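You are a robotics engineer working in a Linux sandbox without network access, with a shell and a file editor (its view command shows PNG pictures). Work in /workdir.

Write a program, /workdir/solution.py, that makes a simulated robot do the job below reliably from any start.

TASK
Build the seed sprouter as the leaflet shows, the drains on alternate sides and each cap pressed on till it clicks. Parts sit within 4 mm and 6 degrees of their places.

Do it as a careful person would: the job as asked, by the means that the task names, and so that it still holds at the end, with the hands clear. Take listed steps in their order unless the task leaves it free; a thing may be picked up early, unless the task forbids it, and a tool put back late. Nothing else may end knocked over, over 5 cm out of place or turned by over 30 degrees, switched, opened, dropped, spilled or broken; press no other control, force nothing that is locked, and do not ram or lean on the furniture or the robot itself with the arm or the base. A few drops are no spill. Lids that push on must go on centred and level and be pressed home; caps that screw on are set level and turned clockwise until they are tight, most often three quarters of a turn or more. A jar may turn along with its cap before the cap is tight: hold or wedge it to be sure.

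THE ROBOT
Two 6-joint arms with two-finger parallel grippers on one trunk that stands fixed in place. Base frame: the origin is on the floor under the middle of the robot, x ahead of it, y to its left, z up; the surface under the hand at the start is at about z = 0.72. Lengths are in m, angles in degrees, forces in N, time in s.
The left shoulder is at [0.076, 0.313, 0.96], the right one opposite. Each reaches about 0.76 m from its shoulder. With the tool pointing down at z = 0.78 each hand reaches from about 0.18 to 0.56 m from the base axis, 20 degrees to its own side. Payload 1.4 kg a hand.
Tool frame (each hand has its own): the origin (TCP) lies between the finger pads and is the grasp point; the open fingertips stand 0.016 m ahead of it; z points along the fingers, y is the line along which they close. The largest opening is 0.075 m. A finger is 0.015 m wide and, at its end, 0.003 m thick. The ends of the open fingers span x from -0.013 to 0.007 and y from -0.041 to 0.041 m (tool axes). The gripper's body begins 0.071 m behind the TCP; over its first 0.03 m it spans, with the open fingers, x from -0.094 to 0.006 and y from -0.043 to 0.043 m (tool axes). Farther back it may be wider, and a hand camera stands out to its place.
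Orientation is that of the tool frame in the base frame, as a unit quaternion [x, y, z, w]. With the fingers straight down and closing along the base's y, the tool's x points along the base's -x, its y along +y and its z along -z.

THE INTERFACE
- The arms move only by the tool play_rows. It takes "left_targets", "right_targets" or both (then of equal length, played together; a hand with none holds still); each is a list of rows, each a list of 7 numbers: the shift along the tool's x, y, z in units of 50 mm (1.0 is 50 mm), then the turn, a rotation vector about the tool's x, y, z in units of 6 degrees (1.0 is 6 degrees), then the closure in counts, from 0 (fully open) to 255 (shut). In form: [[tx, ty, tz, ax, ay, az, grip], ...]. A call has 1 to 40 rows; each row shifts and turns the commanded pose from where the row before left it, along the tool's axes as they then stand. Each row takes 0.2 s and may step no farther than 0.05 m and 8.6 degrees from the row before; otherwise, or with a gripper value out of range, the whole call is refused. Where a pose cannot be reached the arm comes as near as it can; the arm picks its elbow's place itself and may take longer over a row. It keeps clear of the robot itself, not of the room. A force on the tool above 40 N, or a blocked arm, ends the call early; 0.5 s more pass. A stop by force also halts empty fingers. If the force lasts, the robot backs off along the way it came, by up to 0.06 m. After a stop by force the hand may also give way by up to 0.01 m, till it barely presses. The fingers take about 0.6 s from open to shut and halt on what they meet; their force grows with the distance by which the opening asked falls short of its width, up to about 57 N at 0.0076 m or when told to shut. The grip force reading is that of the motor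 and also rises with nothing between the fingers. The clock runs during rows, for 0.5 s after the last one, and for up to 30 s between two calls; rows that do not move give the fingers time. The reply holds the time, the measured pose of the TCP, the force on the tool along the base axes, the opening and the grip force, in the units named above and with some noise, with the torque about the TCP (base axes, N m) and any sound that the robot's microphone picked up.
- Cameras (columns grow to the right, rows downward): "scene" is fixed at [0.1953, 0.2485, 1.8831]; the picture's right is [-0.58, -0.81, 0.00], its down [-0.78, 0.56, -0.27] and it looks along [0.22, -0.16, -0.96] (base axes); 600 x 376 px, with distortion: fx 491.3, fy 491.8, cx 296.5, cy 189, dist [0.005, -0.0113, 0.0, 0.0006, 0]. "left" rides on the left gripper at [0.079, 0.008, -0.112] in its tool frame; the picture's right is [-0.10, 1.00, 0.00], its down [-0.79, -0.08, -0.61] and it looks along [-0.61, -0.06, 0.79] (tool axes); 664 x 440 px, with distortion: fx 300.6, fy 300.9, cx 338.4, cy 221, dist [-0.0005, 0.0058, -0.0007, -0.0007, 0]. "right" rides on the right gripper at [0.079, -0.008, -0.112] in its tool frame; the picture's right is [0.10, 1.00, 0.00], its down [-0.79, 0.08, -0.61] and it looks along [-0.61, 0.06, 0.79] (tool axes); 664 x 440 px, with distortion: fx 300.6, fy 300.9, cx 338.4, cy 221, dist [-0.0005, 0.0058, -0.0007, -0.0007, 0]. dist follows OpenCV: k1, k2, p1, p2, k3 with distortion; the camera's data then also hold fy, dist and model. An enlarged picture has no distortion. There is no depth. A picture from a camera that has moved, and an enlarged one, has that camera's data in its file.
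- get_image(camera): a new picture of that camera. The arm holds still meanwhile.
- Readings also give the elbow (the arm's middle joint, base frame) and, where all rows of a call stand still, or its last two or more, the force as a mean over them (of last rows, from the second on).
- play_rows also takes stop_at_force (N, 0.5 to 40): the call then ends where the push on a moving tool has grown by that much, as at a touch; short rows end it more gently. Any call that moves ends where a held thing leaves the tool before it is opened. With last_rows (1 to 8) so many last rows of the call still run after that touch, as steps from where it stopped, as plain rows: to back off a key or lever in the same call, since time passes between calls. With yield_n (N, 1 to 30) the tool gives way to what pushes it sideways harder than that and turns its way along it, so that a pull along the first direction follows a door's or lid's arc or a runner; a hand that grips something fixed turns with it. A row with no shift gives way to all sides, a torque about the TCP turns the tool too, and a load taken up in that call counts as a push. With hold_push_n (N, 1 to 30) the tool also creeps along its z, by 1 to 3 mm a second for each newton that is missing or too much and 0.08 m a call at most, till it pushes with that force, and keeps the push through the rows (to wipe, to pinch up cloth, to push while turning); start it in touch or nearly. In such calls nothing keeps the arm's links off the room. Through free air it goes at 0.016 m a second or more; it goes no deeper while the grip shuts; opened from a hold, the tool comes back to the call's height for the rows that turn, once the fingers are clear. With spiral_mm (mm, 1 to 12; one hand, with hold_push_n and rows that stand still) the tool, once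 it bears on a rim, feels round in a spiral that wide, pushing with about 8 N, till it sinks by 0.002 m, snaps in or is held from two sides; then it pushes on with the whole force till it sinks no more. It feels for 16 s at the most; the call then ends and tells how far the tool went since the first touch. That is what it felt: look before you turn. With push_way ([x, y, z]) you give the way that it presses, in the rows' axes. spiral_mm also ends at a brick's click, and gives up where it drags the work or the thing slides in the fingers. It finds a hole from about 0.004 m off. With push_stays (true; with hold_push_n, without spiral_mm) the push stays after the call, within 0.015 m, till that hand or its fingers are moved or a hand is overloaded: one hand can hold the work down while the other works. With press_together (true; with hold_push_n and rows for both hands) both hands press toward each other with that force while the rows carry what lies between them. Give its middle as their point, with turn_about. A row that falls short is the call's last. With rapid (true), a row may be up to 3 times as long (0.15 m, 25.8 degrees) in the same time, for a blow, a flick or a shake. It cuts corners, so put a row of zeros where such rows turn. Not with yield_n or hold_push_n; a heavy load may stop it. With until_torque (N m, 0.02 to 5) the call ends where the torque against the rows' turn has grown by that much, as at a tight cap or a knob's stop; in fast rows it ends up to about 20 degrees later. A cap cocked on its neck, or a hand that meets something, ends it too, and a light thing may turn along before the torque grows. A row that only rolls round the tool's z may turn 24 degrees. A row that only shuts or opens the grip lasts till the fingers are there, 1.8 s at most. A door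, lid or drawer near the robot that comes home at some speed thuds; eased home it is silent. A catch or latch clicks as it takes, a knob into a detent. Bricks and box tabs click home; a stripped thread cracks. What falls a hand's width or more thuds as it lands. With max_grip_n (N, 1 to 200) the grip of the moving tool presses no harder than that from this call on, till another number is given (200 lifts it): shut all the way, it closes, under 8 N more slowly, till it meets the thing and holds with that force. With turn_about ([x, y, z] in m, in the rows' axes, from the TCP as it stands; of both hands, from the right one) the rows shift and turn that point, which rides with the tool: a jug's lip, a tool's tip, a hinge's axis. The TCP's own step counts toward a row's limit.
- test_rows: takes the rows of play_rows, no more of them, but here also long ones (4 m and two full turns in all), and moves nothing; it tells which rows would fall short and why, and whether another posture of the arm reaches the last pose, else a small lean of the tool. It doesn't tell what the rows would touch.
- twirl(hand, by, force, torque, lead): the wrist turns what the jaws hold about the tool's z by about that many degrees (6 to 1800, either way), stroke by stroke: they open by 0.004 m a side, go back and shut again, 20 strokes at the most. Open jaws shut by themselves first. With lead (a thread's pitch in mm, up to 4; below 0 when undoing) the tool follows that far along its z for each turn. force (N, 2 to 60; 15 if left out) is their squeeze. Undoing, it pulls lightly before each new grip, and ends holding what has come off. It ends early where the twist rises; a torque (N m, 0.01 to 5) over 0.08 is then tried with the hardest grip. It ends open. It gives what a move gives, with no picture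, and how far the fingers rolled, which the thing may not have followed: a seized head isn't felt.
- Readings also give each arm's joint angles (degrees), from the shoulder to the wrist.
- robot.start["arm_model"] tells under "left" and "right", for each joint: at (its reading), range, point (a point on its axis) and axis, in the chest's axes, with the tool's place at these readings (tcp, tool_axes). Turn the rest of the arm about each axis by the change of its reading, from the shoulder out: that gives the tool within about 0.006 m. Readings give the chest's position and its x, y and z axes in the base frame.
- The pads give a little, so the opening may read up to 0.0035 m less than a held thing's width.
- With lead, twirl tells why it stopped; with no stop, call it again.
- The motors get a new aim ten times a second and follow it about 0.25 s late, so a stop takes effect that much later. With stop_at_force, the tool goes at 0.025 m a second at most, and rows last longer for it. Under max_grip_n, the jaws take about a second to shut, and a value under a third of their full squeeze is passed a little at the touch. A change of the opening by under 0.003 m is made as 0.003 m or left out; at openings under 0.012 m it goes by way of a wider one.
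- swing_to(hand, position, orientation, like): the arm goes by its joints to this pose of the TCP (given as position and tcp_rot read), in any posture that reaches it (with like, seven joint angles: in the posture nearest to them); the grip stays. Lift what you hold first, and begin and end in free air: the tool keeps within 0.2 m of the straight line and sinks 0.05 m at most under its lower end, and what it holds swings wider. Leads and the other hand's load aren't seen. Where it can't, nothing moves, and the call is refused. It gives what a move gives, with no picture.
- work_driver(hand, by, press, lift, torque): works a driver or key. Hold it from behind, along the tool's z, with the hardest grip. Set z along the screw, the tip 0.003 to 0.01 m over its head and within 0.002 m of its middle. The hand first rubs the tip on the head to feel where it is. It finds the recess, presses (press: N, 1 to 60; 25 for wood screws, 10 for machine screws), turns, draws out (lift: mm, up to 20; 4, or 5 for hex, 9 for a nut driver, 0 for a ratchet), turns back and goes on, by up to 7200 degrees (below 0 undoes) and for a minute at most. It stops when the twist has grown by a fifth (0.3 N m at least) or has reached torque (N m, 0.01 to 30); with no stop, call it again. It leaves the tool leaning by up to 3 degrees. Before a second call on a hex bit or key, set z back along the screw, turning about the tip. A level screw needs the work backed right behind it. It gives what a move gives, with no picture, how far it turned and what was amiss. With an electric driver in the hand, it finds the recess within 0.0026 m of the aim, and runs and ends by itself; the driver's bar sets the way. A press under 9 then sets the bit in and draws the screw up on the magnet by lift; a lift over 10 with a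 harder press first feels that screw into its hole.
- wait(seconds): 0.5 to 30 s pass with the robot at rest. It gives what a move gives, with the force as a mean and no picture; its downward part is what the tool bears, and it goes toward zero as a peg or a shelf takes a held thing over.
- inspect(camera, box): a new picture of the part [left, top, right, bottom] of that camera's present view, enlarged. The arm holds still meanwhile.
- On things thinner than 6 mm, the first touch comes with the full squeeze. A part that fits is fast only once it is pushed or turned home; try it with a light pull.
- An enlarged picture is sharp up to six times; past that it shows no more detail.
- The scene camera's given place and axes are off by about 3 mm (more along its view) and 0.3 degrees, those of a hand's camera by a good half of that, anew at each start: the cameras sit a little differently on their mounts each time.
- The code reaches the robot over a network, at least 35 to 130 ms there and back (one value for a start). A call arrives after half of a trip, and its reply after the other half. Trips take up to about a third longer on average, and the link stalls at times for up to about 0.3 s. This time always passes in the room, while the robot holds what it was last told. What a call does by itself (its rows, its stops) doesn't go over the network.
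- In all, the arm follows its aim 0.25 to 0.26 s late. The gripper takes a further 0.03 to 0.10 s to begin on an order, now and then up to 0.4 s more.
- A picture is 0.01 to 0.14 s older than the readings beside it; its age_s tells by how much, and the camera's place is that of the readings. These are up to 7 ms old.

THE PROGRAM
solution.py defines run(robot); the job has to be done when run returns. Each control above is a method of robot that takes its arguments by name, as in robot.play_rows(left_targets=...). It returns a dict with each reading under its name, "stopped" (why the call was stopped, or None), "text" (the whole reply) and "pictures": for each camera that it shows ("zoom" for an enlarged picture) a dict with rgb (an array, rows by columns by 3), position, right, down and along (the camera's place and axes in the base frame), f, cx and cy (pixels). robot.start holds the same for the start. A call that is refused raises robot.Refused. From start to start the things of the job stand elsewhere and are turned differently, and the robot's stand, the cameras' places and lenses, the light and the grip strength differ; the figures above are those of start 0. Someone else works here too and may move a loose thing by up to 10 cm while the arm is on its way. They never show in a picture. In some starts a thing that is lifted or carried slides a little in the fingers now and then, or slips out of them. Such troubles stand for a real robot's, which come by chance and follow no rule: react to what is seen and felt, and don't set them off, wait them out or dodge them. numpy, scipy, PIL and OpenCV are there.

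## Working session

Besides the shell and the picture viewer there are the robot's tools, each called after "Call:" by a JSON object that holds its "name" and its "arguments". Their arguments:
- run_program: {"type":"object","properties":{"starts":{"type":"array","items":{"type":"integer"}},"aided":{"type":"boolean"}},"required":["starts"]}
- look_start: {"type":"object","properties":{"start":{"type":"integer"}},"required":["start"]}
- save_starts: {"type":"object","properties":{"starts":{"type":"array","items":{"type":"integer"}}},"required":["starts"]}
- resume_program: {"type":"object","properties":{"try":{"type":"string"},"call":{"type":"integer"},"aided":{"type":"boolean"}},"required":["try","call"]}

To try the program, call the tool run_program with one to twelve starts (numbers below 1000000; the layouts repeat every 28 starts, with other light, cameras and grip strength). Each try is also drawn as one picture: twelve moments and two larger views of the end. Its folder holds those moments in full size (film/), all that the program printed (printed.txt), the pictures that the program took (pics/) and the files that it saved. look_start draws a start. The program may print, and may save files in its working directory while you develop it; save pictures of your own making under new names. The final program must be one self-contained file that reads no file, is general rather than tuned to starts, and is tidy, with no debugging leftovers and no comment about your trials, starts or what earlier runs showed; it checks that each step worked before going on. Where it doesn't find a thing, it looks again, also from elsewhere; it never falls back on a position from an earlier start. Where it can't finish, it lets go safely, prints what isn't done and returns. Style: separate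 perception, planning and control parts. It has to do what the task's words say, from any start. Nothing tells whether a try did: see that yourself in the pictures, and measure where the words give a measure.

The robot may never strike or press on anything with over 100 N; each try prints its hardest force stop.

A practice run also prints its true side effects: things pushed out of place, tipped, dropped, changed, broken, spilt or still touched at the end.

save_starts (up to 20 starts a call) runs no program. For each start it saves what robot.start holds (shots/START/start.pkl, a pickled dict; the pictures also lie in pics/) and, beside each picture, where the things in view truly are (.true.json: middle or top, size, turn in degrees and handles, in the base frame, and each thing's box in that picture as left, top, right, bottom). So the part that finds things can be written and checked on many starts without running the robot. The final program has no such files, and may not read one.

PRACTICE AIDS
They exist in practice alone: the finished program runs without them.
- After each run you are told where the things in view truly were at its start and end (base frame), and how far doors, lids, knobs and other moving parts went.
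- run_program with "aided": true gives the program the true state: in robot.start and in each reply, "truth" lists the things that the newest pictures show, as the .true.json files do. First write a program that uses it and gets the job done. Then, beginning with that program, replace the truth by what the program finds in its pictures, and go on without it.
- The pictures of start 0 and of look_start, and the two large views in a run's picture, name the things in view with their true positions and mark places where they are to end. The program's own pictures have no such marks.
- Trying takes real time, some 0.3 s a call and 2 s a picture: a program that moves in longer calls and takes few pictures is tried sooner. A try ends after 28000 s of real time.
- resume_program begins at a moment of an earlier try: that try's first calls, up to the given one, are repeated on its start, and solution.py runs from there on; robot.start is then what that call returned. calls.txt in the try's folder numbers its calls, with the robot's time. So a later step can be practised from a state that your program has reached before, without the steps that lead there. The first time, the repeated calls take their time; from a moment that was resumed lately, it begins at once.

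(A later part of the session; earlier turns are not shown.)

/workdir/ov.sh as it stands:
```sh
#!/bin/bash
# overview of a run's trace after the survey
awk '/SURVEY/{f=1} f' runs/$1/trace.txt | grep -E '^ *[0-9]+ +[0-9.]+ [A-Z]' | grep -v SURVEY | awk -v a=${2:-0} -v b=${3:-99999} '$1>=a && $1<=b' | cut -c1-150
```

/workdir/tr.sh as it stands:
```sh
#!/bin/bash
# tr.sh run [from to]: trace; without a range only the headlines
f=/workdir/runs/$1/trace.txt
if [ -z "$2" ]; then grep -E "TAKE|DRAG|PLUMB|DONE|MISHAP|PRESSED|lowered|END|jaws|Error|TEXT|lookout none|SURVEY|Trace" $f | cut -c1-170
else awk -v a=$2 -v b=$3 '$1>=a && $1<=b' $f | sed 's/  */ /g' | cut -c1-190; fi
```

View /workdir/tmp/a.png

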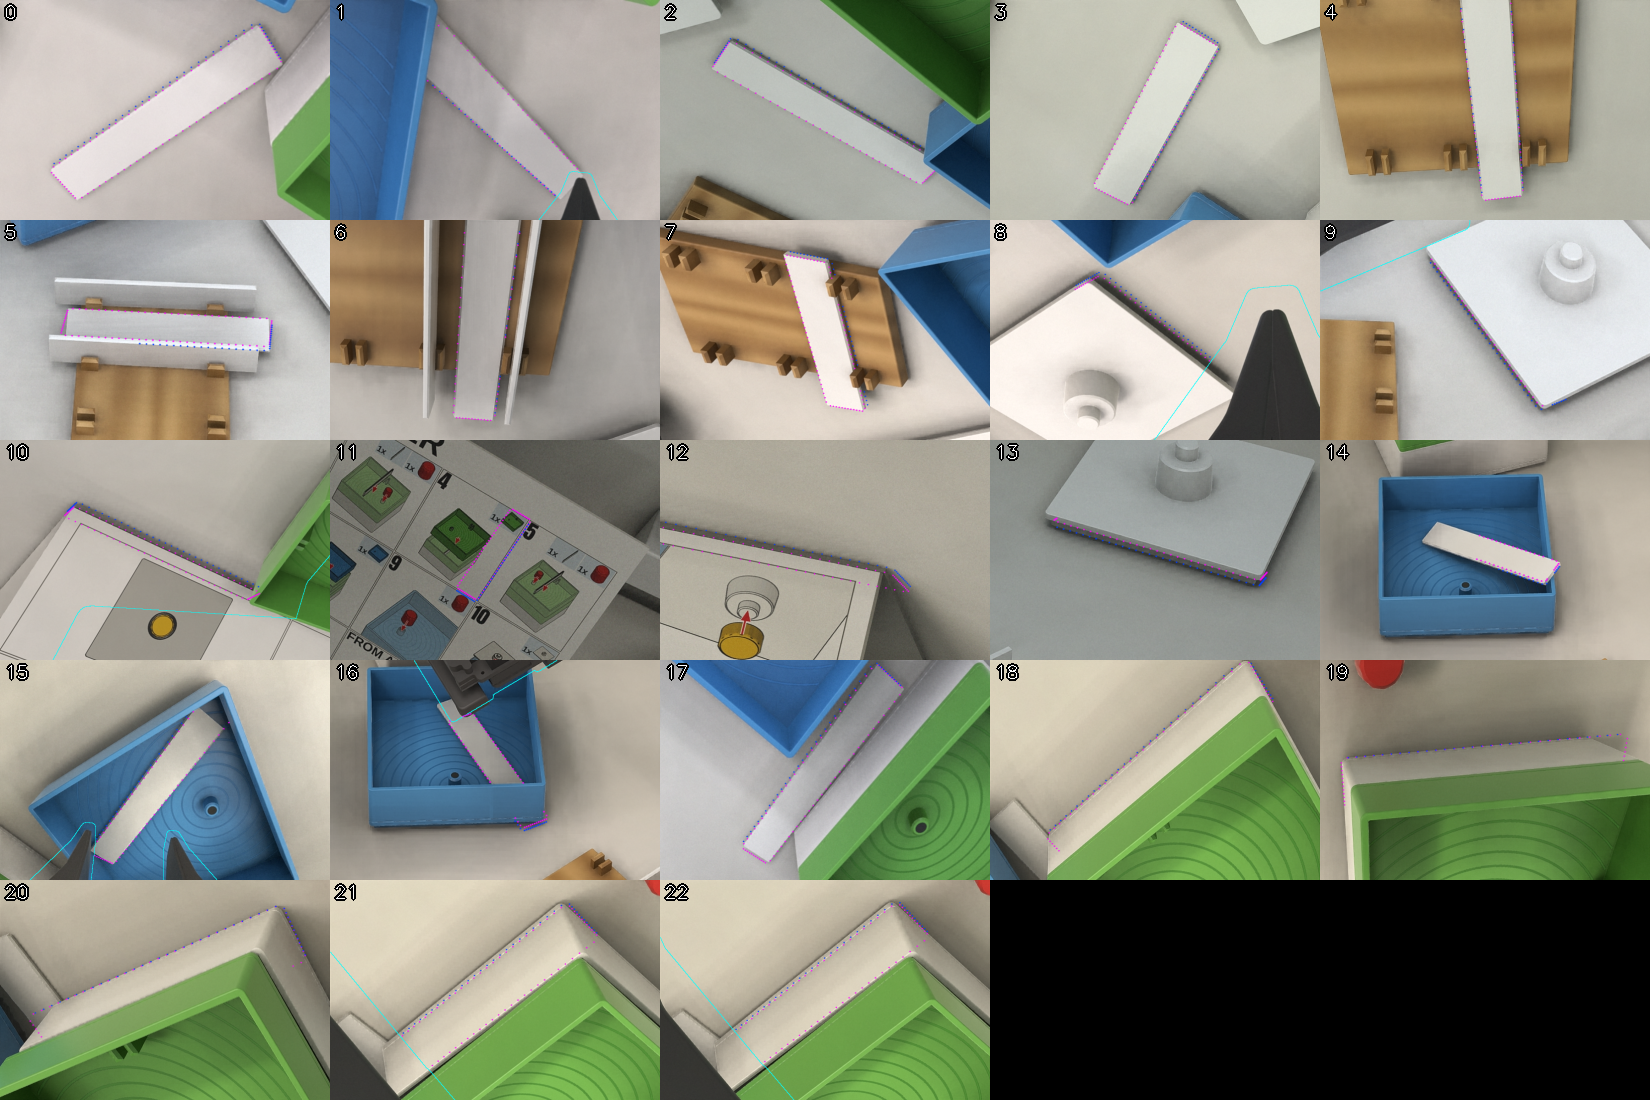

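```bash
cd /workdir && ./ov.sh 020_start2 240 | cut -c1-110 | head -60; ./tr.sh 020_start0 331 338 | cut -c1-140
```

```text
 246  280.9 INSTALL siphon cap on (422,-0,39.0 y-89.8 t0.1)
 247  285.8 DROP siphon cap (474,59,110.3 y-104.4 t1.2)
 248  287.0 MISHAP emulated drop
 248  287.0 FORGET siphon cap (473,59,110.3 y-104.3 t1.4)
 252  287.0 ADD siphon cap (487,92,0.0 y-0.0 t0.0)
 252  287.0 TAKE siphon cap (493,356,0.0 y0.0 t0.0) left lean 10 cost 2.0 
 266  302.7 INSTALL siphon cap on (422,-0,39.0 y-89.8 t0.1)
 307  345.9 DONE siphon cap rel [0.0 0.0 0.0|0.0 0.0 0.0] at (422,-33,50.0 y-104.9 t0.1)
 307  345.9 TAKE seed tray (523,181,-0.0 y178.1 t0.1) left lean 10 cost 1.5 
 322  362.7 INSTALL seed tray on (422,-0,39.1 y-89.9 t0.1)
 323  365.5 DROP seed tray (489,126,117.5 y147.0 t1.4)
 324  366.6 MISHAP emulated drop
 324  366.6 FORGET seed tray (489,125,117.5 y146.9 t1.3)
 328  366.6 ADD seed tray (495,137,10.8 y155.6 t10.2)
 328  366.6 TAKE seed tray (495,137,10.8 y155.6 t10.2) left lean 10 cost 1.5 
 339  385.3 FORGET seed tray (500,135,10.7 y153.8 t10.3)
 339  385.3 MISHAP the seed tray is not where it was
 342  385.3 ADD seed tray (503,137,13.2 y153.6 t9.6)
 342  385.3 TAKE seed tray (503,137,13.2 y153.6 t9.6) left lean 10 cost 2.2 
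 344  393.4 FORGET seed tray (503,137,13.2 y153.6 t9.6)
 344  393.4 MISHAP the seed tray is not where it was
 346  393.4 ADD seed tray (503,134,10.8 y152.9 t10.0)
 346  393.4 TAKE seed tray (503,134,10.8 y152.9 t10.0) left lean 0 cost 2.1 
 350  401.8 FORGET siphon cap (472,200,18.8 y85.8 t89.4)
 350  401.8 MISHAP the siphon cap has been moved
 470  489.3 TAKE seed tray (504,136,10.5 y153.2 t10.0) left lean 0 cost 1.8 
 479  505.2 FORGET seed tray (504,136,10.4 y153.2 t10.0)
 479  505.2 MISHAP the seed tray is not where it was
 481  505.2 ADD seed tray (507,136,13.3 y153.1 t9.7)
 620  609.6 TAKE seed tray (507,136,13.4 y153.1 t9.6) left lean 0 cost 1.7 
 624  618.0 FORGET seed tray (507,136,13.4 y153.1 t9.6)
 624  618.0 MISHAP the seed tray is not where it was
 626  618.0 ADD siphon cap (484,74,0.0 y-0.0 t0.0)
 645  639.1 ADD seed tray (301,281,0.0 y102.6 t0.0)
 645  639.1 TAKE seed tray (301,281,-0.0 y102.5 t0.0) left lean 30 cost 2.8 
 655  654.3 INSTALL seed tray on (422,-0,39.0 y-89.8 t0.2)
 677  678.7 DONE seed tray rel [-0.1 -1.3 1.1|-0.0 -0.2 -0.2] at (422,-2,75.1 y89.9 t0.4)
 677  678.7 TAKE divider (507,-309,7.8 y99.3 t0.1) right lean 10 cost 1.4 
 687  694.8 ADD divider (507,-310,7.8 y99.3 t0.1)
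 689  697.0 INSTALL divider on (422,-2,75.1 y89.9 t0.4)
 690  699.4 DROP divider (466,-110,155.5 y93.6 t0.5)
 691  700.5 MISHAP emulated drop
 691  700.5 FORGET divider (465,-109,156.1 y93.3 t0.4)
 732  740.2 ADD fallen divider (490,-166,-5.5 y99.1 t1.5)
 732  740.2 TAKE divider (513,-349,7.9 y99.3 t0.1) right lean 10 cost 3.0 
 745  765.9 ADD divider (513,-349,7.9 y99.3 t0.1)
 747  768.1 INSTALL divider on (421,-3,74.7 y90.0 t0.5)
 748  770.4 DROP divider (503,-211,136.1 y96.0 t0.5)
 749  771.5 MISHAP emulated drop
 749  771.5 FORGET divider (503,-211,135.8 y95.9 t0.5)
 774  791.9 ADD fallen divider (503,-290,9.3 y102.7 t0.0)
 774  791.9 TAKE fallen divider (486,-167,0.0 y99.1 t0.6) right lean 0 cost 9.3 RELAY
 789  811.9 MEETING giver (277,114,261.0 y119.8 t90.0) [ 72.  21. 131. -62.  42.  89.] taker cost 4.7
 791  827.0 TAKE divider (301,100,251.3 y29.6 t0.6) left lean 20 cost 4.7 
 796  831.6 FORGET siphon cap (487,92,0.0 y-0.0 t0.0)
 796  831.6 MISHAP the siphon cap has been moved
 849  871.5 ADD siphon cap (455,31,87.8 y-0.0 t0.1)
 849  871.5 SET DOWN fallen divider (360,-360,0.0 y135.0 t0.0)
 862  888.9 TAKE siphon cap (455,32,88.3 y0.0 t0.2) right lean 30 cost 4.0 RELAY
 874  904.8 SET DOWN siphon cap (400,140,0.0 y-15.0 t0.0)
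 331 418.2 fit l x2.2 seed tray n152 m0.95 0.45 r0.09 s0.61 [0.0 -0.2 0.2|-0.1 -0.1 -0.0] sd [1.0 1.1 1.5|0.5 0.5 0.9]
 331 418.2 fit l x2.2 seed tray n152 m0.95 0.45 r0.09 s0.61 [0.0 -0.2 0.2|-0.1 -0.1 -0.0] sd [3.3 4.4 8.1|5.0 5.0 0.9]
 331 418.2 fit l x2.2 seed tray n158 m0.66 0.11 r0.09 s0.38 [3.6 3.5 -8.7|-5.4 1.1 -0.1] sd [3.3 4.4 8.1|5.0 5.0 0.9]
 331 418.2 fit l x2.2 seed tray n152 m0.74 0.24 r0.12 s0.46 [2.8 -0.4 -2.9|-4.3 -8.3 0.5] sd [3.3 4.4 8.1|5.0 5.0 0.9]
 331 418.2 fit l x2.2 seed tray n156 m0.56 0.44 r0.11 s0.42 [1.6 1.2 0.3|4.4 -5.6 0.4] sd [3.3 4.4 8.1|5.0 5.0 0.9]
 331 418.2 fit l x2.2 seed tray n152 m0.65 0.35 r0.07 s0.43 [0.0 3.3 0.0|10.0 -0.2 -0.7] sd [3.3 4.4 8.1|5.0 5.0 0.9]
 331 418.2 fit l x2.2 seed tray n155 m0.70 0.45 r0.06 s0.48 [2.9 4.6 -8.3|6.0 5.6 -0.3] sd [3.3 4.4 8.1|5.0 5.0 0.9]
 331 418.2 fit l x2.2 seed tray n156 m0.68 0.23 r0.06 s0.41 [-1.2 0.2 -2.5|-4.0 9.3 -0.2] sd [3.3 4.4 8.1|5.0 5.0 0.9]
 331 418.2 fit l x2.2 seed tray n152 m0.95 0.45 r0.09 s0.61 [-0.0 -0.0 0.0|-0.0 -0.0 0.0] sd [1.0 1.0 1.0|0.5 0.5 0.5]
 331 418.2 fit l x2.2 seed tray n152 m0.95 0.71 r0.87 s0.87 [0.1 0.0 -0.0|-0.0 -0.0 -0.0] sd [1.0 1.0 1.0|0.5 0.5 0.5]
 331 418.2 fit l x2.2 seed tray n152 m0.95 0.47 r0.08 s0.61 [0.0 0.0 -0.0|0.0 -0.0 -0.0] sd [1.0 1.0 1.0|0.5 0.5 0.5]
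 331 418.2 fit l x2.2 seed tray n152 m0.95 0.43 r0.09 s0.60 [0.0 0.0 -0.0|0.0 -0.0 -0.0] sd [1.0 1.0 1.0|0.5 0.5 0.5]
 331 418.2 ADD seed tray (465,217,0.0 y105.9 t0.0)
 331 418.2 TAKE seed tray (464,217,0.0 y105.9 t0.0) left lean 0 cost 1.2 
 332 423.2 play l 2 d=0.0 g194 (465.6 91.1 147.9) F [1.1, 0.1, -1.3] o=18.0 
 333 425.4 play l 8 d=192.0 g194 (448.8 277.4 108.0) F [2.7, -0.7, -0.6] o=18.0 
 334 425.4 fit l x1.7 seed tray n161 m0.93 0.81 r0.88 s0.89 [-1.2 -1.4 0.3|-0.0 0.0 -0.2] sd [2.7 2.2 1.9|0.5 0.5 0.6]
 334 425.4 fit l x1.7 seed tray n161 m0.93 0.80 r0.88 s0.89 [-1.2 -1.4 0.3|-0.0 0.0 -0.2] sd [5.0 4.8 1.9|0.5 0.5 2.9]
 335 425.4 fit l x6.0 siphon cap n53 m0.89 0.00 r0.00 s0.89 [-0.2 -0.2 0.2|-0.1 0.0 -0.0] sd [1.9 2.0 0.8|0.4 0.4 0.5]
 335 425.4 fit l x6.0 siphon cap n53 m0.89 0.00 r0.00 s0.89 [-0.2 -0.1 0.3|-0.1 0.0 -0.0] sd [4.7 4.7 0.9|0.4 0.4 0.6]
 336 425.4 fit l x6.0 siphon cap n68 m0.81 0.00 r0.00 s0.81 [-0.5 -0.6 -0.8|-0.7 0.1 0.3] sd [2.8 2.9 3.6|1.9 5.6 1.5]
 336 425.4 fit l x6.0 siphon cap n68 m0.81 0.00 r0.00 s0.81 [-0.6 -0.6 -0.8|-0.6 0.1 0.2] sd [5.1 5.1 3.6|2.0 5.6 1.6]
 337 428.1 play l 7 d=37.8 g194 (447.4 277.5 73.7) F [-0.4, 0.2, 0.7] o=18.0 
 338 428.1 fit l x1.5 seed tray n155 m0.47 0.36 r0.13 s0.36 [0.0 -1.7 -0.7|0.2 0.1 -0.1] sd [1.3 1.2 1.2|0.4 0.4 0.4]
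 338 428.1 fit l x1.5 seed tray n156 m0.48 0.34 r0.13 s0.36 [-0.3 -1.9 -0.8|0.1 0.1 -0.0] sd [4.4 4.4 1.2|0.4 0.4 2.9]
 338 428.1 FORGET seed tray (464,217,0.0 y105.9 t0.0)
 338 428.1 MISHAP the seed tray is not where it was
```

```bash
cd /workdir && ls && wc -l dev/p*.py && cat build.sh
```

```text
build.sh
dev
last.sh
low.sh
ov.sh
pics
runs
shots
solution.py
start0
tmp
tools.py
tr.sh
   498 dev/p1_geometry.py
   240 dev/p2_fit.py
   143 dev/p3_find.py
   421 dev/p4_world.py
   430 dev/p5_plan.py
   113 dev/p6_motion.py
   481 dev/p7_job.py
     6 dev/pv.py
  2332 total
#!/bin/bash
# build.sh [final|extra.py]
cd /workdir/dev
python3 - "$@" <<'P'
import glob,sys
s='\n\n\n'.join(open(f).read().strip('\n') for f in sorted(glob.glob('p[0-9]*_*.py')))+'\n'
if sys.argv[1:]!=['final']:
    for f in sys.argv[1:]: s+='\n\n'+open(f).read()
    s+=open('trace.py').read()
open('/workdir/solution.py','w').write(s); compile(s,'solution.py','exec'); print(len(s.split('\n')),'lines')
P
```

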